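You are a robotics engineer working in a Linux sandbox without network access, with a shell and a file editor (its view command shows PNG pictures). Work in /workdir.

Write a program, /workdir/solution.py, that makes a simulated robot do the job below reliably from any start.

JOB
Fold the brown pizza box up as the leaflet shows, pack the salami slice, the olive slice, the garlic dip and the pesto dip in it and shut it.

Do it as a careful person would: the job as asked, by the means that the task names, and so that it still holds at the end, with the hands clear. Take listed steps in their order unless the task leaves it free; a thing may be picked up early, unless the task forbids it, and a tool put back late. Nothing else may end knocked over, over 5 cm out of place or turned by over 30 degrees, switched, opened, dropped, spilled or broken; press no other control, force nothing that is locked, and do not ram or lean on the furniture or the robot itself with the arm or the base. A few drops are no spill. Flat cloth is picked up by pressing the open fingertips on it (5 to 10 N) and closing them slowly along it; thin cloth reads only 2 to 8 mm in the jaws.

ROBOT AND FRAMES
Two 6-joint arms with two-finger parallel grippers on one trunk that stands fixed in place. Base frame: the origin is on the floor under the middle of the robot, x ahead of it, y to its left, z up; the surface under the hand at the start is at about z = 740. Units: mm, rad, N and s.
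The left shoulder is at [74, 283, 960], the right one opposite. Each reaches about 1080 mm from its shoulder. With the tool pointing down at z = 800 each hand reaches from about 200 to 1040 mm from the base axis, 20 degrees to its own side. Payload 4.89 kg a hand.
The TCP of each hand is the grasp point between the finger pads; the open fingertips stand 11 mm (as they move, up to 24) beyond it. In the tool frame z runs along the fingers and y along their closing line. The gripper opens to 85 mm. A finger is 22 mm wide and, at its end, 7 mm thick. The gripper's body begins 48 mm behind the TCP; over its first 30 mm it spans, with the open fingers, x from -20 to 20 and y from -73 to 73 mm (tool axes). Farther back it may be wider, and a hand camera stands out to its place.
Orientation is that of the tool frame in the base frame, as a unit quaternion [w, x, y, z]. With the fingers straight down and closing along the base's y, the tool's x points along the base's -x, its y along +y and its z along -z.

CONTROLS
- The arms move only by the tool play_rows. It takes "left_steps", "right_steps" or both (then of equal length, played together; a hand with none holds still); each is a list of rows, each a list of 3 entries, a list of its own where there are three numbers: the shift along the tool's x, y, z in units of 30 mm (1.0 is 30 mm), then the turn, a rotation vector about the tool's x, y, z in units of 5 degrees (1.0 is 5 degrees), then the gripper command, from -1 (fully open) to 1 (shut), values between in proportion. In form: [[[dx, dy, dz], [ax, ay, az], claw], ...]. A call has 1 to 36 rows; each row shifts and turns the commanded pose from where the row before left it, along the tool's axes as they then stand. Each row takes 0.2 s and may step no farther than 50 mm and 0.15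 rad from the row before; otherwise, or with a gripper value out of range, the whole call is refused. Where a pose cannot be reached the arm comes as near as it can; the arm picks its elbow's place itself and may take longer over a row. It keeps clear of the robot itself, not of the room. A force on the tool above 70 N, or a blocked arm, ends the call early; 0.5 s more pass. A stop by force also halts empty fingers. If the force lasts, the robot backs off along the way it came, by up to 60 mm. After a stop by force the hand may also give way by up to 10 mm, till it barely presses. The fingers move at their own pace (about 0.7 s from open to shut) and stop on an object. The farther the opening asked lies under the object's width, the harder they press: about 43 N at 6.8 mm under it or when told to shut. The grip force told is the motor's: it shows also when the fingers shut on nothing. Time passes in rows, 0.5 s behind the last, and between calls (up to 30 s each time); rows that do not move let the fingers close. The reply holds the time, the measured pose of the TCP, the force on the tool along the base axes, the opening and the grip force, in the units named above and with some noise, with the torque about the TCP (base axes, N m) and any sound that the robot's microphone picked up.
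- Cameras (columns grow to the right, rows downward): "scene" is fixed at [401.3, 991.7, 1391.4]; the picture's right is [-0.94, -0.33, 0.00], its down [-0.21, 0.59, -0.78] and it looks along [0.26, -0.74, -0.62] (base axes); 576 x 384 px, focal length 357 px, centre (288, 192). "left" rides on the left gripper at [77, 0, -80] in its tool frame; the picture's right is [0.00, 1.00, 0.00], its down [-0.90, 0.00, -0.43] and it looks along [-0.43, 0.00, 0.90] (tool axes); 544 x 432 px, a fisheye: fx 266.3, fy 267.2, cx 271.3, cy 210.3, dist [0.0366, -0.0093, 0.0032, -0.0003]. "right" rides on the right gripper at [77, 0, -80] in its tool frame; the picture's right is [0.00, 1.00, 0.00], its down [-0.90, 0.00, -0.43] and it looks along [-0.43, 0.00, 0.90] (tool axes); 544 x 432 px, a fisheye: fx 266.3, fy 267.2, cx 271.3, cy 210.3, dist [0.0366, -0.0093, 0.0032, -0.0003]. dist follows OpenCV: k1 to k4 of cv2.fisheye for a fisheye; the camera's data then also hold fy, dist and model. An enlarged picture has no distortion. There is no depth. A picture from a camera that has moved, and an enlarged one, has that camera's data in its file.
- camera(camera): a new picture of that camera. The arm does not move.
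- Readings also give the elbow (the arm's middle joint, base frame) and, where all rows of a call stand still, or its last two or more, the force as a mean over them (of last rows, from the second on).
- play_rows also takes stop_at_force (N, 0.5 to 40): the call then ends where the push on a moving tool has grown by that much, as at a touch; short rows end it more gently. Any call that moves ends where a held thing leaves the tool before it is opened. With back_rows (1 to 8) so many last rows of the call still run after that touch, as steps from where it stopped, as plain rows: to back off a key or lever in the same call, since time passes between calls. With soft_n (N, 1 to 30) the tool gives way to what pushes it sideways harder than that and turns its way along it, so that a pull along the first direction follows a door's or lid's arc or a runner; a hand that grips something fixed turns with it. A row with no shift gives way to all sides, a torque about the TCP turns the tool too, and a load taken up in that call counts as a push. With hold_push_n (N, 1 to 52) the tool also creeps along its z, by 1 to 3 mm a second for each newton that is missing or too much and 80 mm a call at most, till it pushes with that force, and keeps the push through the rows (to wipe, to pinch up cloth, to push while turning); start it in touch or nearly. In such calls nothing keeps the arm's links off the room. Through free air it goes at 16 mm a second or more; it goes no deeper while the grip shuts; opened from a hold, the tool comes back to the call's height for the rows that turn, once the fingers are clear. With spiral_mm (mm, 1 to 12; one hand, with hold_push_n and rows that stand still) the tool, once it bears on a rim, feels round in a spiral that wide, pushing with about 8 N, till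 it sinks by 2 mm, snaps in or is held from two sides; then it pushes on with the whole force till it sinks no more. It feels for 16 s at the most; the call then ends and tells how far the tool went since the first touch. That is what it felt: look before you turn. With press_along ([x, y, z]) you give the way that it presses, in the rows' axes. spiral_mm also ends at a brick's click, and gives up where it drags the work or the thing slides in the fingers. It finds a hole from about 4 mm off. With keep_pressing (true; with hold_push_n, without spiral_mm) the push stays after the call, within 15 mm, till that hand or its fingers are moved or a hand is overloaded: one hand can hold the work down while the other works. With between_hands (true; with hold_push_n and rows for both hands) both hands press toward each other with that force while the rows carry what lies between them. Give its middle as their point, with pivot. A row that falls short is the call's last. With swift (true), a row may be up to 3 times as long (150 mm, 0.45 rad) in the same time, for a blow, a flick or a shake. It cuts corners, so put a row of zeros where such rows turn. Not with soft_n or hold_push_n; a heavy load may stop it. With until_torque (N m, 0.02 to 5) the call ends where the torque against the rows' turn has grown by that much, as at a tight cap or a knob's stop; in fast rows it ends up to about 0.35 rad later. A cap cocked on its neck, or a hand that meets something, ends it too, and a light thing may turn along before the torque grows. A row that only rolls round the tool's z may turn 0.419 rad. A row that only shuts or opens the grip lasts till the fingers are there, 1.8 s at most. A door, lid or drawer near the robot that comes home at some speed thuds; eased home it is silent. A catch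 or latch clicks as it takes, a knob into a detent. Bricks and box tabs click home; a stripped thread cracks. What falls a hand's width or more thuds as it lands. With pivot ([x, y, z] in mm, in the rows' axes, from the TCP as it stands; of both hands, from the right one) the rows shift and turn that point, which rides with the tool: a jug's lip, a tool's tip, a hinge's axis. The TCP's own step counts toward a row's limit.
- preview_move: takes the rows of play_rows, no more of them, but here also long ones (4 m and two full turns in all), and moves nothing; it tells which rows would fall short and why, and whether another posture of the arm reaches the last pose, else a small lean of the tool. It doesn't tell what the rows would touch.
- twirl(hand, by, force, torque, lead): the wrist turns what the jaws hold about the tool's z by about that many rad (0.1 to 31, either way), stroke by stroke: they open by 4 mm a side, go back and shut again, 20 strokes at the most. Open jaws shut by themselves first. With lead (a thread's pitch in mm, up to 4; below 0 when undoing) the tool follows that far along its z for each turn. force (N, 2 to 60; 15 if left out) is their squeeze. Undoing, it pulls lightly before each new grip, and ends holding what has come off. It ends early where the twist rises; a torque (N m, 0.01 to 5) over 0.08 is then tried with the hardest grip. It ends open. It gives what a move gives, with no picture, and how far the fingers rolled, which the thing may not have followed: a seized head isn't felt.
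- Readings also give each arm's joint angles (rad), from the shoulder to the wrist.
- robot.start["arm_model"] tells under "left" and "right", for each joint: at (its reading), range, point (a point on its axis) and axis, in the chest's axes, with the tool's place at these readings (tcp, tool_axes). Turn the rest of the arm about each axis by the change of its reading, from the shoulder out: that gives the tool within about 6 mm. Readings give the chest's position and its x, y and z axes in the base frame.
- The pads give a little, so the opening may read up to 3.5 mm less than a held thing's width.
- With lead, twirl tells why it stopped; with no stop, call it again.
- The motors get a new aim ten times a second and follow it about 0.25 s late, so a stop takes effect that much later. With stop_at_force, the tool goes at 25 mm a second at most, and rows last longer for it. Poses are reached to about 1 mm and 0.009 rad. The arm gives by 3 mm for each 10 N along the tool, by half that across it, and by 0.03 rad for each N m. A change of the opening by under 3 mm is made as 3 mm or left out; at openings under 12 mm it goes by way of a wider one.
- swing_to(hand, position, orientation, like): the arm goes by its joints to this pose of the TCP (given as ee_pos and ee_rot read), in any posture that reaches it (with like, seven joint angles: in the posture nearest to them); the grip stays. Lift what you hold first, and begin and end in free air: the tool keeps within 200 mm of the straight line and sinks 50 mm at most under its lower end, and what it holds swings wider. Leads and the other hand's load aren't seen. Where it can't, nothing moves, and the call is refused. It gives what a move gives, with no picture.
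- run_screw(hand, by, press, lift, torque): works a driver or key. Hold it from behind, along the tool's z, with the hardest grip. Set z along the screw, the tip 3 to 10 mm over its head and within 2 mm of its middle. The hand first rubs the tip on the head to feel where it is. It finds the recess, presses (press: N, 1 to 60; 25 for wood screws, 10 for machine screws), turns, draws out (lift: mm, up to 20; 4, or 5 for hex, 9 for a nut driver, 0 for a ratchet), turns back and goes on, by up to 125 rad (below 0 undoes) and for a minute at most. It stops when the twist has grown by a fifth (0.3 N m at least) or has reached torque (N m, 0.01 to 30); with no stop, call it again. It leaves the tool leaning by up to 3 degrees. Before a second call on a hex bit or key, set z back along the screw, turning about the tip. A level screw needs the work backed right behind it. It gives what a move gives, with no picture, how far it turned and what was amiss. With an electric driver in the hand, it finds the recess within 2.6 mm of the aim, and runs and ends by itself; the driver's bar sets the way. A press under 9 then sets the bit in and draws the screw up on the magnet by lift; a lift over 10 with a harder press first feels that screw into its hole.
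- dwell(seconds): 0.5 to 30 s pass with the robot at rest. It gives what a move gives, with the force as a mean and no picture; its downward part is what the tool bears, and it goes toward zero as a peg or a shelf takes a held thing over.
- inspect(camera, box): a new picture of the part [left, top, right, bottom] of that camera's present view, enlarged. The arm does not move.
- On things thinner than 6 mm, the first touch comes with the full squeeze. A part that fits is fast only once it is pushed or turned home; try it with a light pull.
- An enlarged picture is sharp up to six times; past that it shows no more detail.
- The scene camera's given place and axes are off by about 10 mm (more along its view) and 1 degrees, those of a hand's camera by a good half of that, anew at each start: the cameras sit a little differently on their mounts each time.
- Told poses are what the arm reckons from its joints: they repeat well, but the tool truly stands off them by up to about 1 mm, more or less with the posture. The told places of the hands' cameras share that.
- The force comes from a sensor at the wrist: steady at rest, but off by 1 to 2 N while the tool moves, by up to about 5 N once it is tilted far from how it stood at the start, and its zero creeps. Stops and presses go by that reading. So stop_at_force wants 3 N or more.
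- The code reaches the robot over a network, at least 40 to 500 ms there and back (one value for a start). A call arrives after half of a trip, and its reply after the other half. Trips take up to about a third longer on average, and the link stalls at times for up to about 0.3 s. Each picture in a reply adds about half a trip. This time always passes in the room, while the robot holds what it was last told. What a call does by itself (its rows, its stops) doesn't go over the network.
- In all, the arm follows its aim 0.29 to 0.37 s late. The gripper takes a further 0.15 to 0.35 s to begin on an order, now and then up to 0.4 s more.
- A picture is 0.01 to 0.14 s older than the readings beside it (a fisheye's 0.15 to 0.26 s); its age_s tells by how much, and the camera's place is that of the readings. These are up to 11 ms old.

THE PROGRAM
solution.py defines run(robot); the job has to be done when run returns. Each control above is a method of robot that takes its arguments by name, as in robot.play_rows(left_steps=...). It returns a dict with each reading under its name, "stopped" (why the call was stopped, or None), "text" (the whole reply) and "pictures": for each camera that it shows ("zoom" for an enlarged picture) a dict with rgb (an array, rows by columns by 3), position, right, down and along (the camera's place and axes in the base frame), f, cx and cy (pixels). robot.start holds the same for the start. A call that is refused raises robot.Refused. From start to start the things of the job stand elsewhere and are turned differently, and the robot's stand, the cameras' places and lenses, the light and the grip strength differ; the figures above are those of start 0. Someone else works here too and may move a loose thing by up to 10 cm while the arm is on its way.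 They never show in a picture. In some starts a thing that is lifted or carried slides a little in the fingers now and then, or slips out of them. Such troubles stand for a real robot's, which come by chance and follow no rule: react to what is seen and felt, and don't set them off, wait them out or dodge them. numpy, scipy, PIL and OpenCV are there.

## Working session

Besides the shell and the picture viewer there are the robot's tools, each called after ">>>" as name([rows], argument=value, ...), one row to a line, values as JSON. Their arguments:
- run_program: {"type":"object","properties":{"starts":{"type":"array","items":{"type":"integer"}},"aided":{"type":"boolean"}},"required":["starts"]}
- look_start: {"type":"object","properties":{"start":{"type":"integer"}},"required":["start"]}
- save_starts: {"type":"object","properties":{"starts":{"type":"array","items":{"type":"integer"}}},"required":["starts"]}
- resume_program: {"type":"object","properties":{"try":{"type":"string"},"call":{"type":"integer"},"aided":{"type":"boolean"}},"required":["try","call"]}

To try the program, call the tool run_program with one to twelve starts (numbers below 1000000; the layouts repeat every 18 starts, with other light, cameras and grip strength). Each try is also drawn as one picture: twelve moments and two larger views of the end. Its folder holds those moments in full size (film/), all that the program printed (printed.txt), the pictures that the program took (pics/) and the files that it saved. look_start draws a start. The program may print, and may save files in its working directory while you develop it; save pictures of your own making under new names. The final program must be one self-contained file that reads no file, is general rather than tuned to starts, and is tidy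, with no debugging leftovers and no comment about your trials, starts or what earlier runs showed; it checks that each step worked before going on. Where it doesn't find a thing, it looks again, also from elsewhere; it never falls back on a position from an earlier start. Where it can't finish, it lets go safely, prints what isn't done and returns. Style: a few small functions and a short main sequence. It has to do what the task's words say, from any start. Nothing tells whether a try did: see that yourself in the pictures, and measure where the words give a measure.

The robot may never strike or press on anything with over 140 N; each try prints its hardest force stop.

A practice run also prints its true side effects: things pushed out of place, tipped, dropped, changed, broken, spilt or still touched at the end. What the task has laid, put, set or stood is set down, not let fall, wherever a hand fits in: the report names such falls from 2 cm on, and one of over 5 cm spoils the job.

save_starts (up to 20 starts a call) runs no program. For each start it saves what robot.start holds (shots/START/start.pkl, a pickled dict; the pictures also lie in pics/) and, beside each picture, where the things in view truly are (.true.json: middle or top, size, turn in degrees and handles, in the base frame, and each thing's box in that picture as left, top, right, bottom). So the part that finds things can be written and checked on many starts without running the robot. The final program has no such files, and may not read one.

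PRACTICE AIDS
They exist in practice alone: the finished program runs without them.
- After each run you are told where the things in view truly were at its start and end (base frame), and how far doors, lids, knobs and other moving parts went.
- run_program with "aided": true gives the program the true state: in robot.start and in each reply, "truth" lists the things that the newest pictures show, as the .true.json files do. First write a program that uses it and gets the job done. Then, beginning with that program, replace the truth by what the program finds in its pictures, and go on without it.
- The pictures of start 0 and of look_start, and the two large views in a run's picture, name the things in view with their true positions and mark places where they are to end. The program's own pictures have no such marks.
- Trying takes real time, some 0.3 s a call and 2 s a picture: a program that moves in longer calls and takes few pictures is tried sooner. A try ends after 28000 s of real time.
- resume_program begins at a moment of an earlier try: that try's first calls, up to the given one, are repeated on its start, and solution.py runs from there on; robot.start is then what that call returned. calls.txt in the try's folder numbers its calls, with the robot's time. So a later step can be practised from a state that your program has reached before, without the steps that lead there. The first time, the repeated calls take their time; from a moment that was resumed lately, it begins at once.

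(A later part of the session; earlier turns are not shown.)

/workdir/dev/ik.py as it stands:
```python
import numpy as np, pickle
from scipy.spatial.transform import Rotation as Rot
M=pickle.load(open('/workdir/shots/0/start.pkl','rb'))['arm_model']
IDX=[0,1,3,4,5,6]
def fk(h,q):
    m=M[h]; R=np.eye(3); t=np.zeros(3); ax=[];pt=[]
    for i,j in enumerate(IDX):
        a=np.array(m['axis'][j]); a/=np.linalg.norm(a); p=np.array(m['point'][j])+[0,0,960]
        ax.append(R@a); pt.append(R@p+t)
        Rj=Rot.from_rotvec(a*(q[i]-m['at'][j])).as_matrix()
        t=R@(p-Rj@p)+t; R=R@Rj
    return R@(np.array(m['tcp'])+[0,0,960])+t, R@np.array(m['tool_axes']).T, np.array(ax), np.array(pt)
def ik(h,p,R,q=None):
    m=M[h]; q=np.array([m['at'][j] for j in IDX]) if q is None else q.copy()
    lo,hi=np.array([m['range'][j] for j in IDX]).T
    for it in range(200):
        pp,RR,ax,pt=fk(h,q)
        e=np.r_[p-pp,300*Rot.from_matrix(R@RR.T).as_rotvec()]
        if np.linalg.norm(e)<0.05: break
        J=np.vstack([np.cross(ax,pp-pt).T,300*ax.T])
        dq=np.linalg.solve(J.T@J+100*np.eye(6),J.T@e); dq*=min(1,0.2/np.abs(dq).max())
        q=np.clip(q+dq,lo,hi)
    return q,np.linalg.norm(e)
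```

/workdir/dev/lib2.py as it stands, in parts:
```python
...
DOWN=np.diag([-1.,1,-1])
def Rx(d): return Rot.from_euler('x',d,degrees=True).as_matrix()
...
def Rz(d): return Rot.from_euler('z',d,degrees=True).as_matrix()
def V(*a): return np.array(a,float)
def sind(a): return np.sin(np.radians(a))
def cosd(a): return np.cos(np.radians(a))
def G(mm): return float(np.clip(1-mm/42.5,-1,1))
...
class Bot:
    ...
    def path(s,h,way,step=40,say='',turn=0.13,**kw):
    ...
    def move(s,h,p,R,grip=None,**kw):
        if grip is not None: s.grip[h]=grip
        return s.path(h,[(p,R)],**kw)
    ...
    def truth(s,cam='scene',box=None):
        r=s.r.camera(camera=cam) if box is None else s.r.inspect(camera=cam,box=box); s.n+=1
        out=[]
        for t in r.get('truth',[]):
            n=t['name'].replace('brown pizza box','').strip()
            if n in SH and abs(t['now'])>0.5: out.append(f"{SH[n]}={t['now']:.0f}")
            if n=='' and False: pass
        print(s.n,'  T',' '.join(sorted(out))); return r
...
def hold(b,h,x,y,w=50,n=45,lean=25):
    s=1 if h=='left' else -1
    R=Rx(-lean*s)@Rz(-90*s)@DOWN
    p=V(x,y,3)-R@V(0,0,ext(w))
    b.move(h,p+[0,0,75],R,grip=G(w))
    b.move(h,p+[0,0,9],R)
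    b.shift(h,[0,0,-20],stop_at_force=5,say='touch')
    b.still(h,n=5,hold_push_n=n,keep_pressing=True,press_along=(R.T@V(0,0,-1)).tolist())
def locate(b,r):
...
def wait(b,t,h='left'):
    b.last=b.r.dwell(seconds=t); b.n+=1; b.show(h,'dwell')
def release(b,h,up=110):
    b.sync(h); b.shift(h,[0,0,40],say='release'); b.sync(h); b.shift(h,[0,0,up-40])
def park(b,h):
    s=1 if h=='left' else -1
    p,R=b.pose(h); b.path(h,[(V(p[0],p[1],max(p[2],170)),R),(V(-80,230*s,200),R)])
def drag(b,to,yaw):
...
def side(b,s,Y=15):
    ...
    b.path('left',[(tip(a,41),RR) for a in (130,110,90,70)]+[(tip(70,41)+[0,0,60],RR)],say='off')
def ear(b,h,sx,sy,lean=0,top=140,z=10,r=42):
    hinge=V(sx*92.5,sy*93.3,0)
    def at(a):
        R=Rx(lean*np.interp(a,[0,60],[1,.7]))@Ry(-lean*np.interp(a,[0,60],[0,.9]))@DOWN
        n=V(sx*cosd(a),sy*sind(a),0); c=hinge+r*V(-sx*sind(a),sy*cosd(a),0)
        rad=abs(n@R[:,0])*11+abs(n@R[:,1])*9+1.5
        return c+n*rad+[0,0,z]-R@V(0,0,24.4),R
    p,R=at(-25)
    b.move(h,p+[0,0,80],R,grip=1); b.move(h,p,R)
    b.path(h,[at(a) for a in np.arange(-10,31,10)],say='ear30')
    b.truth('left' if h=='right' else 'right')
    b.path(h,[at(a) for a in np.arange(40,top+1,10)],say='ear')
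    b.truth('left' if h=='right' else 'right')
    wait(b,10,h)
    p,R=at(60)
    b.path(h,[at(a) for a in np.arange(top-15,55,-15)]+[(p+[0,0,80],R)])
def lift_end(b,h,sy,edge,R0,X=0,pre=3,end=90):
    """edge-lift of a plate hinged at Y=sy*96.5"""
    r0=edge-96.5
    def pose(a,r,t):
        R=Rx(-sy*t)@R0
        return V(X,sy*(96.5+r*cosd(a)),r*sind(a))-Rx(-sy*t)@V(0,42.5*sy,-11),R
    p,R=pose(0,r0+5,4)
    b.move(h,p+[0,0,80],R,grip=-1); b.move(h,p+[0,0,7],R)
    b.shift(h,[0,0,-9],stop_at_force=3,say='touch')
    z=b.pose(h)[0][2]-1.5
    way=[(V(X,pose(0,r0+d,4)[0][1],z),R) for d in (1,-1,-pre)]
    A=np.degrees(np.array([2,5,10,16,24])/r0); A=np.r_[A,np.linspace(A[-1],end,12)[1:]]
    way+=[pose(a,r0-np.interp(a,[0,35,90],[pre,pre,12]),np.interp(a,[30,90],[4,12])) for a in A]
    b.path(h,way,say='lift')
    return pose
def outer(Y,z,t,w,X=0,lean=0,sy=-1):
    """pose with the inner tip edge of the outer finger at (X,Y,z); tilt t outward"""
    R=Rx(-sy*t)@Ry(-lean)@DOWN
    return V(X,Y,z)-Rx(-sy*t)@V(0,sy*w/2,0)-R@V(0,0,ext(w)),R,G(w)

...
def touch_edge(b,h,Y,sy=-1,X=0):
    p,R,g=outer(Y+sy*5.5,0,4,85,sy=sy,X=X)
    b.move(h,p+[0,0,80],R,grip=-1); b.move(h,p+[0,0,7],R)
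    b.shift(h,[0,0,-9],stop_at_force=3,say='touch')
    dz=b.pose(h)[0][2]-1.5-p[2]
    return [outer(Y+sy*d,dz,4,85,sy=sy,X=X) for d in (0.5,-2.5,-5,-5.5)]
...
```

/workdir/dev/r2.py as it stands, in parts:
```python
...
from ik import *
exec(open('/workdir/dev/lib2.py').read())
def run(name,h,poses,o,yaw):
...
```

View /workdir/dev/m.png

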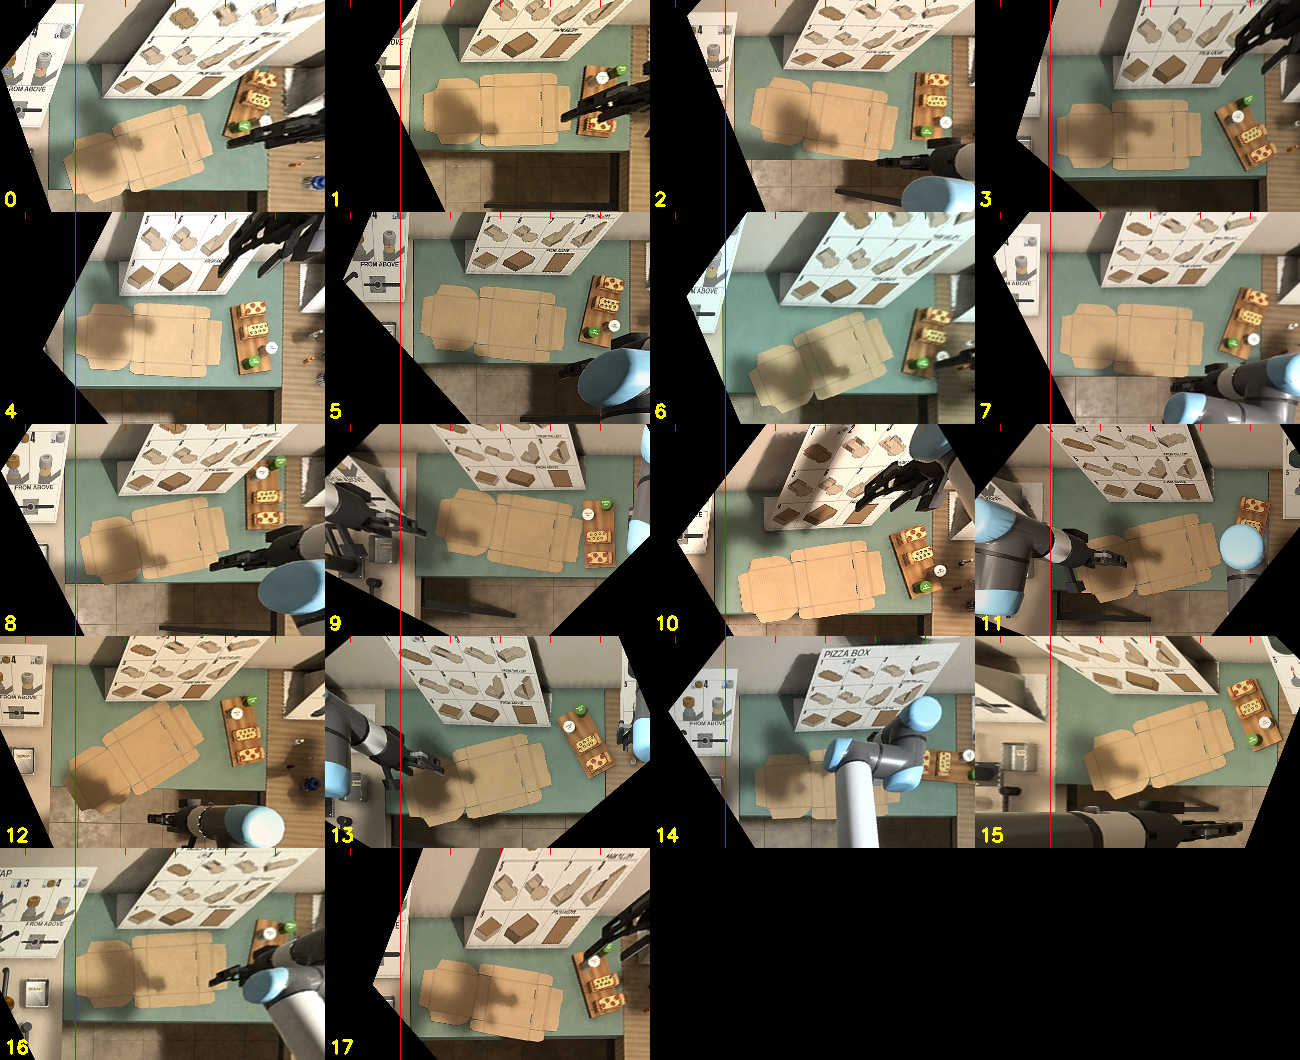

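```bash
cd /workdir
cat > dev/r3.py <<'E'
import sys; sys.path.insert(0,'dev')
from ik import *; from lib2 import *
def at(a,sx,sy,lean,z=10,r=42):
    hinge=V(sx*92.5,sy*93.3,0)
    R=Rx(lean)@DOWN
    n=V(sx*cosd(a),sy*sind(a),0); c=hinge+r*V(-sx*sind(a),sy*cosd(a),0)
    rad=abs(n@R[:,0])*11+abs(n@R[:,1])*9+1.5
    return c+n*rad+[0,0,z]-R@V(0,0,24.4),R
for c in [(755,230,0),(760,240,0),(755,230,-8),(755,140,0)]:
  for lean in (25,35,45):
    o=V(c[0],c[1],740);B=Rz(c[2]); out=[]
    for a,dz in ((-18,60),(-18,0),(0,0),(45,0),(90,0),(140,0)):
        p,R=at(a,1,-1,lean); q,e=ik('right',o+B@(p+[0,0,dz]),B@R); out.append((round(e),round(q[2],2)))
    print(c,lean,out)
print(M['right']['range'])
E
python3 dev/r3.py
```

```text
(755, 230, 0) 25 [(0, np.float64(0.33)), (0, np.float64(0.38)), (0, np.float64(0.55)), (0, np.float64(0.76)), (0, np.float64(0.79)), (0, np.float64(0.65))]
(755, 230, 0) 35 [(0, np.float64(0.55)), (0, np.float64(0.56)), (0, np.float64(0.69)), (0, np.float64(0.87)), (0, np.float64(0.9)), (0, np.float64(0.79))]
(755, 230, 0) 45 [(0, np.float64(0.67)), (0, np.float64(0.66)), (0, np.float64(0.77)), (0, np.float64(0.94)), (0, np.float64(0.97)), (0, np.float64(0.87))]
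(760, 240, 0) 25 [(0, np.float64(0.14)), (0, np.float64(0.23)), (0, np.float64(0.46)), (0, np.float64(0.69)), (0, np.float64(0.73)), (0, np.float64(0.57))]
(760, 240, 0) 35 [(0, np.float64(0.46)), (0, np.float64(0.47)), (0, np.float64(0.62)), (0, np.float64(0.81)), (0, np.float64(0.85)), (0, np.float64(0.72))]
(760, 240, 0) 45 [(0, np.float64(0.6)), (0, np.float64(0.59)), (0, np.float64(0.71)), (0, np.float64(0.89)), (0, np.float64(0.92)), (0, np.float64(0.81))]
(755, 230, -8) 25 [(0, np.float64(0.69)), (0, np.float64(0.72)), (0, np.float64(0.82)), (0, np.float64(0.96)), (0, np.float64(0.95)), (0, np.float64(0.82))]
(755, 230, -8) 35 [(0, np.float64(0.85)), (0, np.float64(0.85)), (0, np.float64(0.94)), (0, np.float64(1.07)), (0, np.float64(1.07)), (0, np.float64(0.95))]
(755, 230, -8) 45 [(0, np.float64(0.95)), (0, np.float64(0.94)), (0, np.float64(1.02)), (0, np.float64(1.14)), (0, np.float64(1.14)), (0, np.float64(1.03))]
(755, 140, 0) 25 [(0, np.float64(0.69)), (0, np.float64(0.72)), (0, np.float64(0.82)), (0, np.float64(0.99)), (0, np.float64(1.03)), (0, np.float64(0.94))]
(755, 140, 0) 35 [(0, np.float64(0.8)), (0, np.float64(0.81)), (0, np.float64(0.9)), (0, np.float64(1.06)), (0, np.float64(1.11)), (0, np.float64(1.03))]
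(755, 140, 0) 45 [(0, np.float64(0.88)), (0, np.float64(0.87)), (0, np.float64(0.96)), (0, np.float64(1.11)), (0, np.float64(1.16)), (0, np.float64(1.08))]
[[-2.96706, 2.96706], [-1.65806, 1.95477], [0.0, 0.0], [0.03491, 2.86234], [-1.15192, 4.76475], [-2.96706, 2.96706], [-3.05433, 3.05433]]
```

```bash
cd /workdir; python3 - <<'E'
s=open('dev/lib2.py').read()
a=s.index('def ear(b'); c=s.index('def lift_end')
s=s[:a]+'''def ear(b,h,sx,sy,lean=0,top=142,z=10,r=42,R=None):
    hinge=V(sx*92.5,sy*93.3,0)
    if R is None: R=Rx(-sy*lean)@DOWN
    def at(a):
        n=V(sx*cosd(a),sy*sind(a),0); c=hinge+r*V(-sx*sind(a),sy*cosd(a),0)
        rad=abs(n@R[:,0])*11+abs(n@R[:,1])*7+1.5
        return c+n*rad+[0,0,z]-R@V(0,0,24.4),R
    p,R=at(-22)
    b.move(h,p+[0,0,65],R,grip=1); b.move(h,p,R)
    b.path(h,[at(a) for a in np.arange(-10,31,10)],say='ear30')
    b.truth('left' if h=='right' else 'right')
    b.path(h,[at(a) for a in np.r_[np.arange(40,top,10),top]],say='ear')
    b.truth('left' if h=='right' else 'right')
    wait(b,12,h)
    p,R=at(60)
    b.path(h,[at(a) for a in np.arange(top-15,55,-15)]+[(p+[0,0,70],R)])
def inner(b,h='right'):
    way=touch_edge(b,h,-200.5)
    def arc(a,c=-148):
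        r=np.interp(a,[30,90,150],[47,40,38]); return outer(c-r*cosd(a),r*sind(a)+np.interp(a,[90,150],[0,5]),4,85)
    b.path(h,way+[arc(a) for a in (3,7,12,18,25,32,40,50,60,70,80,90,105,120,135,150,160)],say='160')
    wait(b,10,h)
    b.path(h,[arc(a) for a in (140,120,100,80)]+[outer(-165,40,4,85)],say='off'); b.truth('right')
'''+s[c:]
open('dev/lib2.py','w').write(s)
E
cat > dev/exp.py <<'E'
def run(robot):
    b=Bot(robot); locate(b,b.truth('scene'))
    for i in range(3):
        if np.linalg.norm(b.o[:2]-[755,228])<5 and abs(b.B[1,0])<0.025: break
        drag(b,(755,228),0); locate(b,b.truth('left'))
    park(b,'left'); hold(b,'right',0,-35,w=30); locate(b,b.truth('left'))
    print('CHECK',b.n)
    side(b,-1); locate(b,b.truth('left')); side(b,1); locate(b,b.truth('left'))
    print('CHECK',b.n)
    park(b,'left'); release(b,'right'); park(b,'right')
    hold(b,'left',0,50,w=50); locate(b,b.truth('right'))
    h='right'
    ear(b,h,-1,-1)
    ear(b,h,1,-1,35); locate(b,b.truth('right'))
    print('CHECK',b.n)
    inner(b)
    print('CHECK',b.n)
E
cat dev/lib2.py dev/exp.py > solution.py
```

```text
(no output)
```

>>> run_program(starts=[12], aided=true)

```text
start 12: the program ran to its end; ended at 174 s after 72 calls; force stops 0; side effects: pizza box is still touched; picture: runs/024_start12/film.png
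truly, at the start (base frame, mm): brown pizza box middle [814.0, 304.0, 741.0], turned 33.0 degrees; salami slice middle [791.0, -80.0, 760.0], turned -78.0 degrees; brown pizza box inside top [813.0, 306.0, 743.0], turned 33.0 degrees; olive slice middle [871.0, -64.0, 760.0], turned -78.0 degrees; garlic dip middle [946.0, -13.0, 763.0], turned -78.0 degrees; pesto dip middle [999.0, -74.0, 763.0], turned -78.0 degrees; brown pizza box left lid wing middle [593.0, 449.0, 741.0], turned to 0.0 degrees (shut 90.0, open 0.0); bristle head middle [678.0, -325.0, 759.0], turned -90.0 degrees; soap valve middle [748.0, -255.0, 752.0], turned -90.0 degrees; brown pizza box left back ear middle [651.0, 343.0, 741.0], turned to 0.0 degrees (shut 90.0, open 0.0); pump spring middle [778.0, -325.0, 753.0], turned -90.0 degrees; brown pizza box lid middle [685.0, 504.0, 741.0], turned to -0.0 degrees (shut 90.0, open 0.0); brown pizza box back wall middle [748.0, 407.0, 741.0], turned to -0.0 degrees (shut 90.0, open 0.0); pump piston middle [848.0, -280.0, 754.0], turned -90.0 degrees; brown pizza box left side middle [716.0, 241.0, 741.0], turned to 0.0 degrees (shut 90.0, open 0.0); brown pizza box lid flap middle [624.0, 598.0, 741.0], turned to 0.0 degrees (shut 90.0, open 0.0)
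truly, at the end (base frame, mm): brown pizza box middle [763.0, 230.0, 741.0], turned 1.0 degrees; salami slice middle [791.0, -80.0, 760.0], turned -78.0 degrees; brown pizza box inside top [763.0, 232.0, 743.0], turned 1.0 degrees; olive slice middle [871.0, -64.0, 760.0], turned -78.0 degrees; garlic dip middle [946.0, -13.0, 763.0], turned -78.0 degrees; pesto dip middle [999.0, -74.0, 763.0], turned -78.0 degrees; brown pizza box inner wall middle [765.0, 78.0, 767.0], turned to 88.1 degrees (shut 90.0, open 0.0); brown pizza box front wall middle [765.0, 109.0, 741.0], turned to -0.0 degrees (shut 90.0, open 0.0); brown pizza box wall top middle [765.0, 80.0, 742.0], turned to 3.8 degrees (shut 90.0, open 0.0); brown pizza box back wall middle [762.0, 352.0, 742.0], turned to 0.4 degrees (shut 90.0, open 0.0); brown pizza box left front ear middle [698.0, 134.0, 771.0], turned to 85.6 degrees (shut 90.0, open 0.0); brown pizza box right front ear middle [833.0, 133.0, 772.0], turned to 80.5 degrees (shut 90.0, open 0.0); brown pizza box left side middle [668.0, 229.0, 766.0], turned to 81.6 degrees (shut 90.0, open 0.0); brown pizza box right side middle [860.0, 232.0, 766.0], turned to 78.0 degrees (shut 90.0, open 0.0); brown pizza box left back ear middle [666.0, 350.0, 766.0], turned to -0.7 degrees (shut 90.0, open 0.0); brown pizza box right back ear middle [859.0, 353.0, 766.0], turned to -1.0 degrees (shut 90.0, open 0.0)
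truly, parts that move: brown pizza box left lid wing turns from 90 (shut) to 0 (open) degrees: 0 at the start, 0 to 0.2 on the way, 0.2 at the end; brown pizza box left back ear turns from 90 (shut) to 0 (open) degrees: 0 at the start, -5.3 to 0 on the way, -0.7 at the end; brown pizza box lid turns from 90 (shut) to 0 (open) degrees: -0 at the start, -0.2 to -0 on the way, -0.2 at the end; brown pizza box back wall turns from 90 (shut) to 0 (open) degrees: -0 at the start, -0 to 0.4 on the way, 0.4 at the end; brown pizza box left side turns from 90 (shut) to 0 (open) degrees: 0 at the start, 0 to 137.1 on the way, 81.6 at the end; brown pizza box lid flap turns from 90 (shut) to 0 (open) degrees: 0 at the start, 0 to 0.1 on the way, 0.1 at the end; brown pizza box right lid wing turns from 90 (shut) to 0 (open) degrees: 0 at the start, 0 to 0.1 on the way, 0.1 at the end; brown pizza box right back ear turns from 90 (shut) to 0 (open) degrees: 0 at the start, -3.1 to 0.1 on the way, -1 at the end
.6 229.  740. ] 0.77
CHECK 25
28 touch l (-102.7 15.4 13.0) d (0.2 0.4 1.1) F (0.2 -0.7 -0.3) op 85.2 | (-9.8 -4.5 46.2) 
29 up l (-18.4 14.4 42.5) d (-2.1 -0.6 6.8) F (-14.6 -0.5 14.8) op 85.2 | (8.1 2.3 42.3) 
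30 dwell l (-17.9 14.4 42.2) d (-1.6 -0.6 6.5) F (-13.5 -1.1 13.9) op 85.2 | (8.6 2.5 42.7) 
31 off l (-63.7 15.4 113.1) d (0.2 0.4 0.6) F (0.3 -0.1 -0.6) op 85.2 | (-2.6 -1.5 44.1) 
32   T LBE=-1 LFE=-1 LS=82
   at [761.4 229.4 740. ] 0.45
35 touch l (102.9 16.0 13.6) d (0.1 1.0 1.7) F (0.5 -0.1 0.5) op 85.2 | (-3.2 -1.8 44.4) 
36 up l (20.3 15.5 43.4) d (4.0 0.5 7.7) F (9.9 -0.9 9.6) op 85.2 | (-9.2 -4.2 44.9) 
37 dwell l (19.9 15.7 43.0) d (3.6 0.7 7.3) F (8.6 -0.4 9.4) op 85.2 | (-8.9 -3.4 44.2) 
38 off l (63.7 16.0 113.6) d (-0.2 1.0 1.1) F (0.3 -0.7 -1.2) op 85.2 | (-4.0 -1.6 44.2) 
39   T LBE=-1 LFE=-1 LS=81 RBE=-1 RFE=-1 RS=81
   at [760.8 229.8 740. ] 0.76
CHECK 39
41 release r (-3.7 -46.2 40.9) d (0.0 0.0 0.0) F (0.8 0.5 0.1) op 29.2 | (0.1 0.1 -0.3) stopped in row 1 (right hand): the held thing left the tool; the commanded pose is now the measured one
46 touch l (-0.0 59.2 26.0) d (0.0 0.0 0.0) F (1.3 -1.1 0.5) op 49.9 | (1.1 0.3 0.4) TOUCH
48   T LBE=-1 LFE=-1 LS=81 RBE=-1 RFE=-1 RS=81
   at [760.8 229.4 740. ] 0.64
51 ear30 r (-84.8 -136.8 34.9) d (-0.7 0.2 0.5) F (-1.1 0.0 1.2) op 0.0 | (-7.1 -2.8 44.7) 
52   T LBE=-1 LFE=27 LS=90 RBE=-1 RS=81
53 ear r (-55.7 -69.6 35.2) d (-0.4 -0.5 0.8) F (0.9 -1.3 2.0) op 0.0 | (-7.4 -3.0 44.5) 
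54   T LBE=-1 LFE=144 LS=89 RBE=-1 RFE=-1 RS=81
55 dwell r (-55.4 -69.5 35.3) d (-0.1 -0.4 0.9) F (1.2 -0.6 1.9) op 0.0 | (-5.0 -2.3 44.3) 
59 ear30 r (83.2 -150.7 30.1) d (-0.4 -0.0 0.1) F (2.0 0.2 -0.3) op 0.0 | (-5.0 -2.2 44.5) 
60   T LBE=-1 LS=82 RBE=-1 RFE=31 RS=80
61 ear r (54.8 -82.6 30.8) d (-1.0 -0.0 0.8) F (0.7 -0.3 0.5) op 0.0 | (-4.6 -2.4 44.6) 
62   T LBE=-1 LFE=86 LS=82 RBE=-1 RFE=136 RS=78
63 dwell r (54.8 -82.6 30.8) d (-1.0 -0.0 0.8) F (0.7 -0.0 0.4) op 0.0 | (-4.7 -2.2 44.4) 
65   T LBE=-1 LFE=86 LS=82 RBE=-1 RFE=80 RS=78
   at [762.4 230.  740. ] 0.77
CHECK 65
68 touch r (-0.7 -164.1 13.8) d (0.0 0.0 0.0) F (0.4 0.6 1.0) op 85.2 | (-4.7 -2.2 44.1) TOUCH
69 160 r (-0.0 -71.2 32.6) d (-0.0 -0.6 0.9) F (1.2 -2.5 2.7) op 85.2 | (-4.4 -0.7 44.5) 
70 dwell r (-0.0 -71.1 32.5) d (-0.0 -0.5 0.8) F (1.2 -1.9 2.3) op 85.2 | (-4.1 -0.3 44.6) 
71 off r (-0.0 -123.4 54.0) d (-0.0 -0.1 0.3) F (0.6 0.3 -0.1) op 85.2 | (-4.7 -0.3 44.9) 
72   T IW=88 LBE=-1 LFE=86 LS=82 RBE=-1 RFE=80 RS=78 WT=4
CHECK 72
```

```bash
cd /workdir; head -30 runs/024_start12/printed.txt | cut -c1-220; tail -3 runs/024_start12/calls.txt | cut -c1-200
cat > dev/exp.py <<'E'
def run(robot):
    b=Bot(robot); b.grip['left']=G(50); locate(b,b.truth('right')); h='right'
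    way=touch_edge(b,h,-155)
    def arc(a):
        r=np.interp(a,[40,90],[53,40]); t=np.interp(a,[30,90],[4,30])
        return outer(-96.5-r*cosd(a)-np.interp(a,[40,90],[0,2]),r*sind(a),t,85)
    b.path(h,way+[arc(a) for a in (3,7,12,18,25,32,40)],say='40'); b.truth('left')
    b.path(h,[arc(a) for a in (50,60,70,80,90)],say='90'); b.truth('left')
    print('CHECK',b.n)
    for z,t,w in ((38,40,42),(36,20,38),(35,0,30),(24,0,30),(24,0,20),(24,0,12),(24,0,3)):
        b.path(h,[outer(-98.5,z,t,w)]*3,step=5,turn=0.07,say=f'{z} {t} {w}'); b.truth('left')
    print(b.last['text'])
E
cat dev/lib2.py dev/exp.py > solution.py
```

```text
1   T 
   at [814.3 304.3 740. ] 32.92
4 touch l (-29.9 199.8 26.4) d (0.0 0.0 0.0) F (-0.4 -0.4 1.6) op 0.0 | (0.3 0.1 0.3) TOUCH
7 touch r (-70.3 -131.2 29.4) d (0.0 0.0 0.0) F (1.8 -0.4 1.7) op 0.0 | (0.1 -1.1 0.8) TOUCH
8 drag l (-8.0 153.6 26.3) d (-0.2 1.4 3.9) F (-0.7 3.5 10.0) op 0.0 | (4.1 -1.1 6.0) 
9 up l (-8.5 152.1 142.3) d (-0.7 -0.1 -0.1) F (0.1 -0.6 -0.3) op 0.0 | (1.5 -0.4 0.5) 
10   T 
   at [767.3 236.9 740. ] 4.86
13 touch l (-30.1 200.6 26.4) d (0.0 0.0 0.0) F (1.0 -0.4 0.9) op 0.0 | (1.9 0.2 0.9) TOUCH
16 touch r (-70.1 -132.2 29.2) d (0.0 0.0 0.0) F (2.0 0.0 1.9) op 0.0 | (0.2 -0.4 0.8) TOUCH
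17 drag l (-26.3 195.4 26.2) d (-0.3 0.7 3.8) F (-1.3 1.3 8.6) op 0.0 | (5.3 0.3 7.5) 
18 up l (-26.4 195.2 142.6) d (-0.3 0.5 0.2) F (0.1 -0.2 -0.6) op 0.0 | (1.5 -0.1 0.6) 
19   T 
   at [757.6 228.8 740. ] 0.66
23 touch r (-0.8 -45.1 29.0) d (0.0 0.0 0.0) F (1.0 -0.2 1.1) op 30.0 | (0.1 -0.4 -0.3) TOUCH
25   T 
   at [757.6 229.  740. ] 0.77
CHECK 25
28 touch l (-102.7 15.4 13.0) d (0.2 0.4 1.1) F (0.2 -0.7 -0.3) op 85.2 | (-9.8 -4.5 46.2) 
29 up l (-18.4 14.4 42.5) d (-2.1 -0.6 6.8) F (-14.6 -0.5 14.8) op 85.2 | (8.1 2.3 42.3) 
30 dwell l (-17.9 14.4 42.2) d (-1.6 -0.6 6.5) F (-13.5 -1.1 13.9) op 85.2 | (8.6 2.5 42.7) 
31 off l (-63.7 15.4 113.1) d (0.2 0.4 0.6) F (0.3 -0.1 -0.6) op 85.2 | (-2.6 -1.5 44.1) 
32   T LBE=-1 LFE=-1 LS=82
   at [761.4 229.4 740. ] 0.45
35 touch l (102.9 16.0 13.6) d (0.1 1.0 1.7) F (0.5 -0.1 0.5) op 85.2 | (-3.2 -1.8 44.4) 
36 up l (20.3 15.5 43.4) d (4.0 0.5 7.7) F (9.9 -0.9 9.6) op 85.2 | (-9.2 -4.2 44.9) 
37 dwell l (19.9 15.7 43.0) d (3.6 0.7 7.3) F (8.6 -0.4 9.4) op 85.2 | (-8.9 -3.4 44.2) 
38 off l (63.7 16.0 113.6) d (-0.2 1.0 1.1) F (0.3 -0.7 -1.2) op 85.2 | (-4.0 -1.6 44.2) 
39   T LBE=-1 LFE=-1 LS=81 RBE=-1 RFE=-1 RS=81
   at [760.8 229.8 740. ] 0.76
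70 171.7 s dwell
71 173.6 s play_rows
72 173.7 s camera
```

>>> resume_program(try="024_start12", call=72, aided=true)

```text
start 12: the program ran to its end; ended at 200 s after 22 calls; force stops 0; side effects: pizza box is still touched; pizza box front is still touched; pizza box inner is still touched; picture: runs/025_start12/film.png
truly, at the start (base frame, mm): brown pizza box middle [814.0, 304.0, 741.0], turned 33.0 degrees; salami slice middle [791.0, -80.0, 760.0], turned -78.0 degrees; brown pizza box inside top [813.0, 306.0, 743.0], turned 33.0 degrees; olive slice middle [871.0, -64.0, 760.0], turned -78.0 degrees; garlic dip middle [946.0, -13.0, 763.0], turned -78.0 degrees; pesto dip middle [999.0, -74.0, 763.0], turned -78.0 degrees; brown pizza box left lid wing middle [593.0, 449.0, 741.0], turned to 0.0 degrees (shut 90.0, open 0.0); bristle head middle [678.0, -325.0, 759.0], turned -90.0 degrees; soap valve middle [748.0, -255.0, 752.0], turned -90.0 degrees; brown pizza box left back ear middle [651.0, 343.0, 741.0], turned to 0.0 degrees (shut 90.0, open 0.0); pump spring middle [778.0, -325.0, 753.0], turned -90.0 degrees; brown pizza box lid middle [685.0, 504.0, 741.0], turned to -0.0 degrees (shut 90.0, open 0.0); brown pizza box back wall middle [748.0, 407.0, 741.0], turned to -0.0 degrees (shut 90.0, open 0.0); pump piston middle [848.0, -280.0, 754.0], turned -90.0 degrees; brown pizza box left side middle [716.0, 241.0, 741.0], turned to 0.0 degrees (shut 90.0, open 0.0); brown pizza box lid flap middle [624.0, 598.0, 741.0], turned to 0.0 degrees (shut 90.0, open 0.0)
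truly, at the end (base frame, mm): brown pizza box middle [764.0, 230.0, 741.0], turned 1.0 degrees; salami slice middle [791.0, -80.0, 760.0], turned -78.0 degrees; brown pizza box inside top [764.0, 232.0, 743.0], turned 1.0 degrees; olive slice middle [871.0, -64.0, 760.0], turned -78.0 degrees; garlic dip middle [946.0, -13.0, 763.0], turned -78.0 degrees; pesto dip middle [999.0, -74.0, 763.0], turned -78.0 degrees; brown pizza box wall top middle [765.0, 137.0, 794.0], turned to 54.3 degrees (shut 90.0, open 0.0); brown pizza box inner wall middle [765.0, 140.0, 771.0], turned to 124.1 degrees (shut 90.0, open 0.0); brown pizza box front wall middle [765.0, 134.0, 767.0], turned to 90.6 degrees (shut 90.0, open 0.0); brown pizza box back wall middle [763.0, 352.0, 742.0], turned to 0.5 degrees (shut 90.0, open 0.0); brown pizza box left front ear middle [702.0, 136.0, 768.0], turned to 90.0 degrees (shut 90.0, open 0.0); brown pizza box left side middle [671.0, 229.0, 767.0], turned to 87.4 degrees (shut 90.0, open 0.0); brown pizza box right side middle [857.0, 231.0, 767.0], turned to 87.4 degrees (shut 90.0, open 0.0); brown pizza box left back ear middle [670.0, 351.0, 766.0], turned to -0.7 degrees (shut 90.0, open 0.0); brown pizza box right back ear middle [856.0, 353.0, 766.0], turned to -1.0 degrees (shut 90.0, open 0.0); brown pizza box lid middle [761.0, 469.0, 742.0], turned to -0.5 degrees (shut 90.0, open 0.0)
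truly, parts that move: brown pizza box left lid wing turns from 90 (shut) to 0 (open) degrees: 0 at the start, 0 to 0.2 on the way, 0.2 at the end; brown pizza box left back ear turns from 90 (shut) to 0 (open) degrees: 0 at the start, -5.3 to 0 on the way, -0.7 at the end; brown pizza box lid turns from 90 (shut) to 0 (open) degrees: -0 at the start, -0.5 to -0 on the way, -0.5 at the end; brown pizza box back wall turns from 90 (shut) to 0 (open) degrees: -0 at the start, -0 to 0.5 on the way, 0.5 at the end; brown pizza box left side turns from 90 (shut) to 0 (open) degrees: 0 at the start, 0 to 137.1 on the way, 87.4 at the end; brown pizza box lid flap turns from 90 (shut) to 0 (open) degrees: 0 at the start, 0 to 0.1 on the way, 0.1 at the end; brown pizza box right lid wing turns from 90 (shut) to 0 (open) degrees: 0 at the start, 0 to 0.1 on the way, 0.1 at the end; brown pizza box right back ear turns from 90 (shut) to 0 (open) degrees: 0 at the start, -3.1 to 0.1 on the way, -1 at the end
88 LBE=-1 LFE=86 LS=82 RBE=-1 RFE=80 RS=78 WT=4
7 90 r (0.2 -69.5 71.3) d (0.2 -2.4 0.7) F (1.1 -3.5 2.2) op 85.2 | (-5.0 0.2 44.5) 
8   T FW=84 IW=87 LBE=-1 LFE=88 LS=81 RBE=-1 RFE=89 RS=77 WT=4
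CHECK 8
9 38 40 42 r (0.1 -98.2 69.0) d (0.1 -1.4 0.3) F (0.8 0.1 1.6) op 42.0 | (-4.2 0.3 44.1) 
10   T FW=85 IW=80 LBE=-1 LFE=96 LS=74 RBE=-1 RFE=90 RS=76 WT=2
11 36 20 38 r (0.6 -90.3 73.8) d (0.0 0.0 0.0) F (0.3 -1.5 2.9) op 37.9 | (-4.4 -0.8 43.8) stopped in row 7 (right hand): the held thing left the tool; the commanded pose is now the measured one
12   T FW=93 IW=80 LBE=-1 LFE=108 LS=77 RBE=-1 RFE=101 RS=77 WT=6
13 35 0 30 r (0.9 -82.1 79.7) d (0.0 0.0 0.0) F (-1.2 -3.5 4.0) op 30.0 | (-4.6 -0.9 44.8) stopped in row 5 (right hand): the held thing left the tool; the commanded pose is now the measured one
14   T FW=93 IW=83 LBE=-1 LFE=108 LS=78 RBE=-1 RFE=102 RS=78 WT=6
15 24 0 30 r (1.1 -78.9 77.3) d (1.1 4.6 29.4) F (-9.1 -0.9 51.5) op 32.9 | (-3.6 0.8 42.9) 
16   T FW=93 IW=86 LBE=-1 LFE=110 LS=80 RBE=-1 RFE=102 RS=80 WT=8
17 24 0 20 r (1.1 -81.5 77.1) d (1.1 7.0 28.6) F (-6.1 6.5 49.0) op 28.3 | (-3.7 0.3 43.5) 
18   T FW=92 IW=96 LBE=-1 LFE=108 LS=82 RBE=-1 RFE=100 RS=81 WT=2
19 24 0 12 r (0.7 -88.7 55.0) d (0.0 0.0 0.0) F (0.9 -0.0 1.8) op 18.0 | (-4.7 -0.0 45.5) stopped in row 3 (right hand): the held thing left the tool; the commanded pose is now the measured one
20   T FW=90 IW=126 LBE=-1 LFE=90 LS=87 RBE=-1 RFE=90 RS=86 WT=29
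21 24 0 3 r (1.0 -92.9 51.9) d (1.0 4.1 3.3) F (4.4 10.0 2.9) op 9.6 | (-4.2 -2.2 46.8) 
22   T FW=91 IW=124 LBE=-1 LFE=90 LS=87 RBE=-1 RFE=90 RS=87 WT=54
time: 200.3
left_ee_pos: [762.7, 289.8, 764.7]
left_ee_rot: [0.16, 0.684, 0.695, -0.151]
left_contact_force: [-4.2, -2.2, 46.8]
left_mean force: [-4.14, -1.73, 46.43]
left_still pressing with: 45
left_torque: [0.1, 0.5, 0.07]
left_opening: 52.8
left_grasp_force: 14.0
left_joint angles: [-0.155, 0.794, 0.0, 1.536, 2.272, 1.131, -1.723]
left_elbow: [361.1, 460.0, 1258.0]
right_ee_pos: [765.2, 137.5, 791.9]
right_ee_rot: [0.004, -0.006, 1.0, 0.004]
right_contact_force: [4.3, 10.0, 2.9]
right_mean force: [4.38, 12.78, 5.11]
right_torque: [0.05, -0.05, -0.01]
right_opening: 9.6
right_grasp_force: 39.6
right_joint angles: [0.518, 1.236, 0.0, 0.511, 1.754, 1.566, 0.506]
right_elbow: [405.1, -215.1, 1100.0]
right joints allow a turn about the tool's z of: [2.443, -3.491]
chest position: [-1.1, -0.2, 960.0]
chest axes: [[1.0, 0.0, 0.0013], [0.0, 1.0, 0.0003], [-0.0013, -0.0003, 1.0]]
```

```bash
cd /workdir; cat runs/025_start12/printed.txt | head -9| cut -c1-200; ls runs/025_start12/pics | grep png; cat dev/mont.py
```

```text
1   T IW=88 LBE=-1 LFE=86 LS=82 RBE=-1 RFE=80 RS=78 WT=4
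   at [763.2 230.4 740. ] 0.61
4 touch r (0.3 -117.9 14.1) d (0.0 0.0 0.0) F (1.2 0.1 1.5) op 85.2 | (-4.1 -0.6 44.3) TOUCH
5 40 r (0.4 -100.0 51.5) d (0.4 -3.4 0.6) F (0.4 -6.8 2.2) op 85.6 | (-4.0 0.0 44.1) 
6   T FW=38 IW=88 LBE=-1 LFE=86 LS=82 RBE=-1 RFE=80 RS=78 WT=4
7 90 r (0.2 -69.5 71.3) d (0.2 -2.4 0.7) F (1.1 -3.5 2.2) op 85.2 | (-5.0 0.2 44.5) 
8   T FW=84 IW=87 LBE=-1 LFE=88 LS=81 RBE=-1 RFE=89 RS=77 WT=4
CHECK 8
9 38 40 42 r (0.1 -98.2 69.0) d (0.1 -1.4 0.3) F (0.8 0.1 1.6) op 42.0 | (-4.2 0.3 44.1) 
095_right.png
096_right.png
101_left.png
104_left.png
106_left.png
108_left.png
110_left.png
113_left.png
115_left.png
117_left.png
119_left.png
import sys
from PIL import Image
def mont(out,files,cols,scale=1.0):
    ims=[Image.open(f).convert('RGB') for f in files]
    ims=[i.resize((int(i.width*scale),int(i.height*scale)),Image.LANCZOS) for i in ims]
    w=max(i.width for i in ims);h=max(i.height for i in ims)
    rows=(len(ims)+cols-1)//cols
    M=Image.new('RGB',(w*cols,h*rows))
    for k,i in enumerate(ims): M.paste(i,((k%cols)*w,(k//cols)*h))
    M.save(out)
if __name__=='__main__': mont(sys.argv[1],sys.argv[4:],int(sys.argv[2]),float(sys.argv[3]))
```

View /workdir/runs/025_start12/film.png

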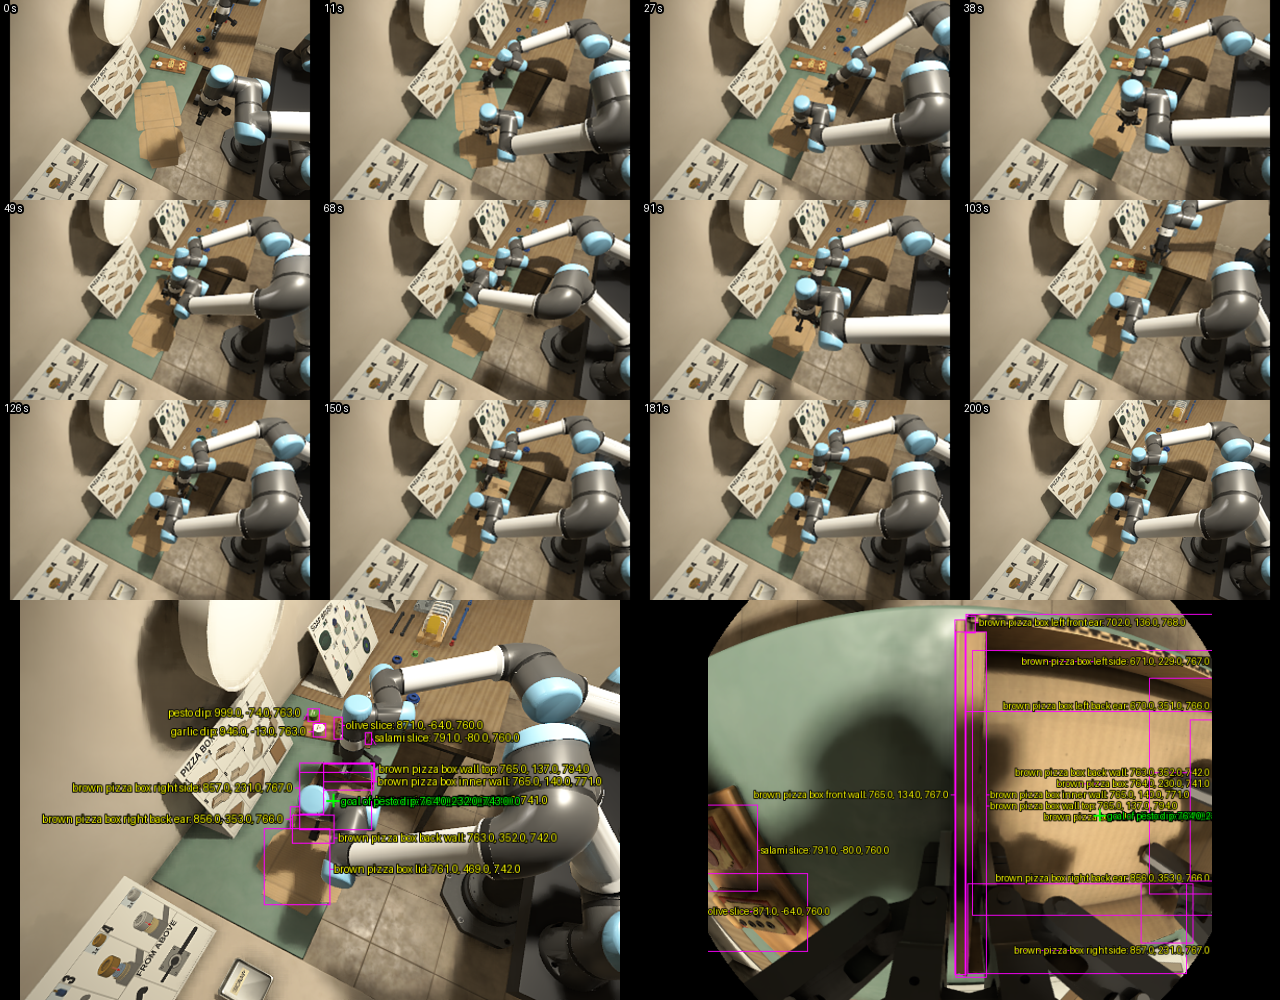

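```bash
cd /workdir; python3 dev/mont.py dev/m.png 3 0.9 runs/025_start12/pics/1{01,04,06,08,10,13,15,17,19}_left.png
```

```text
(no output)
```

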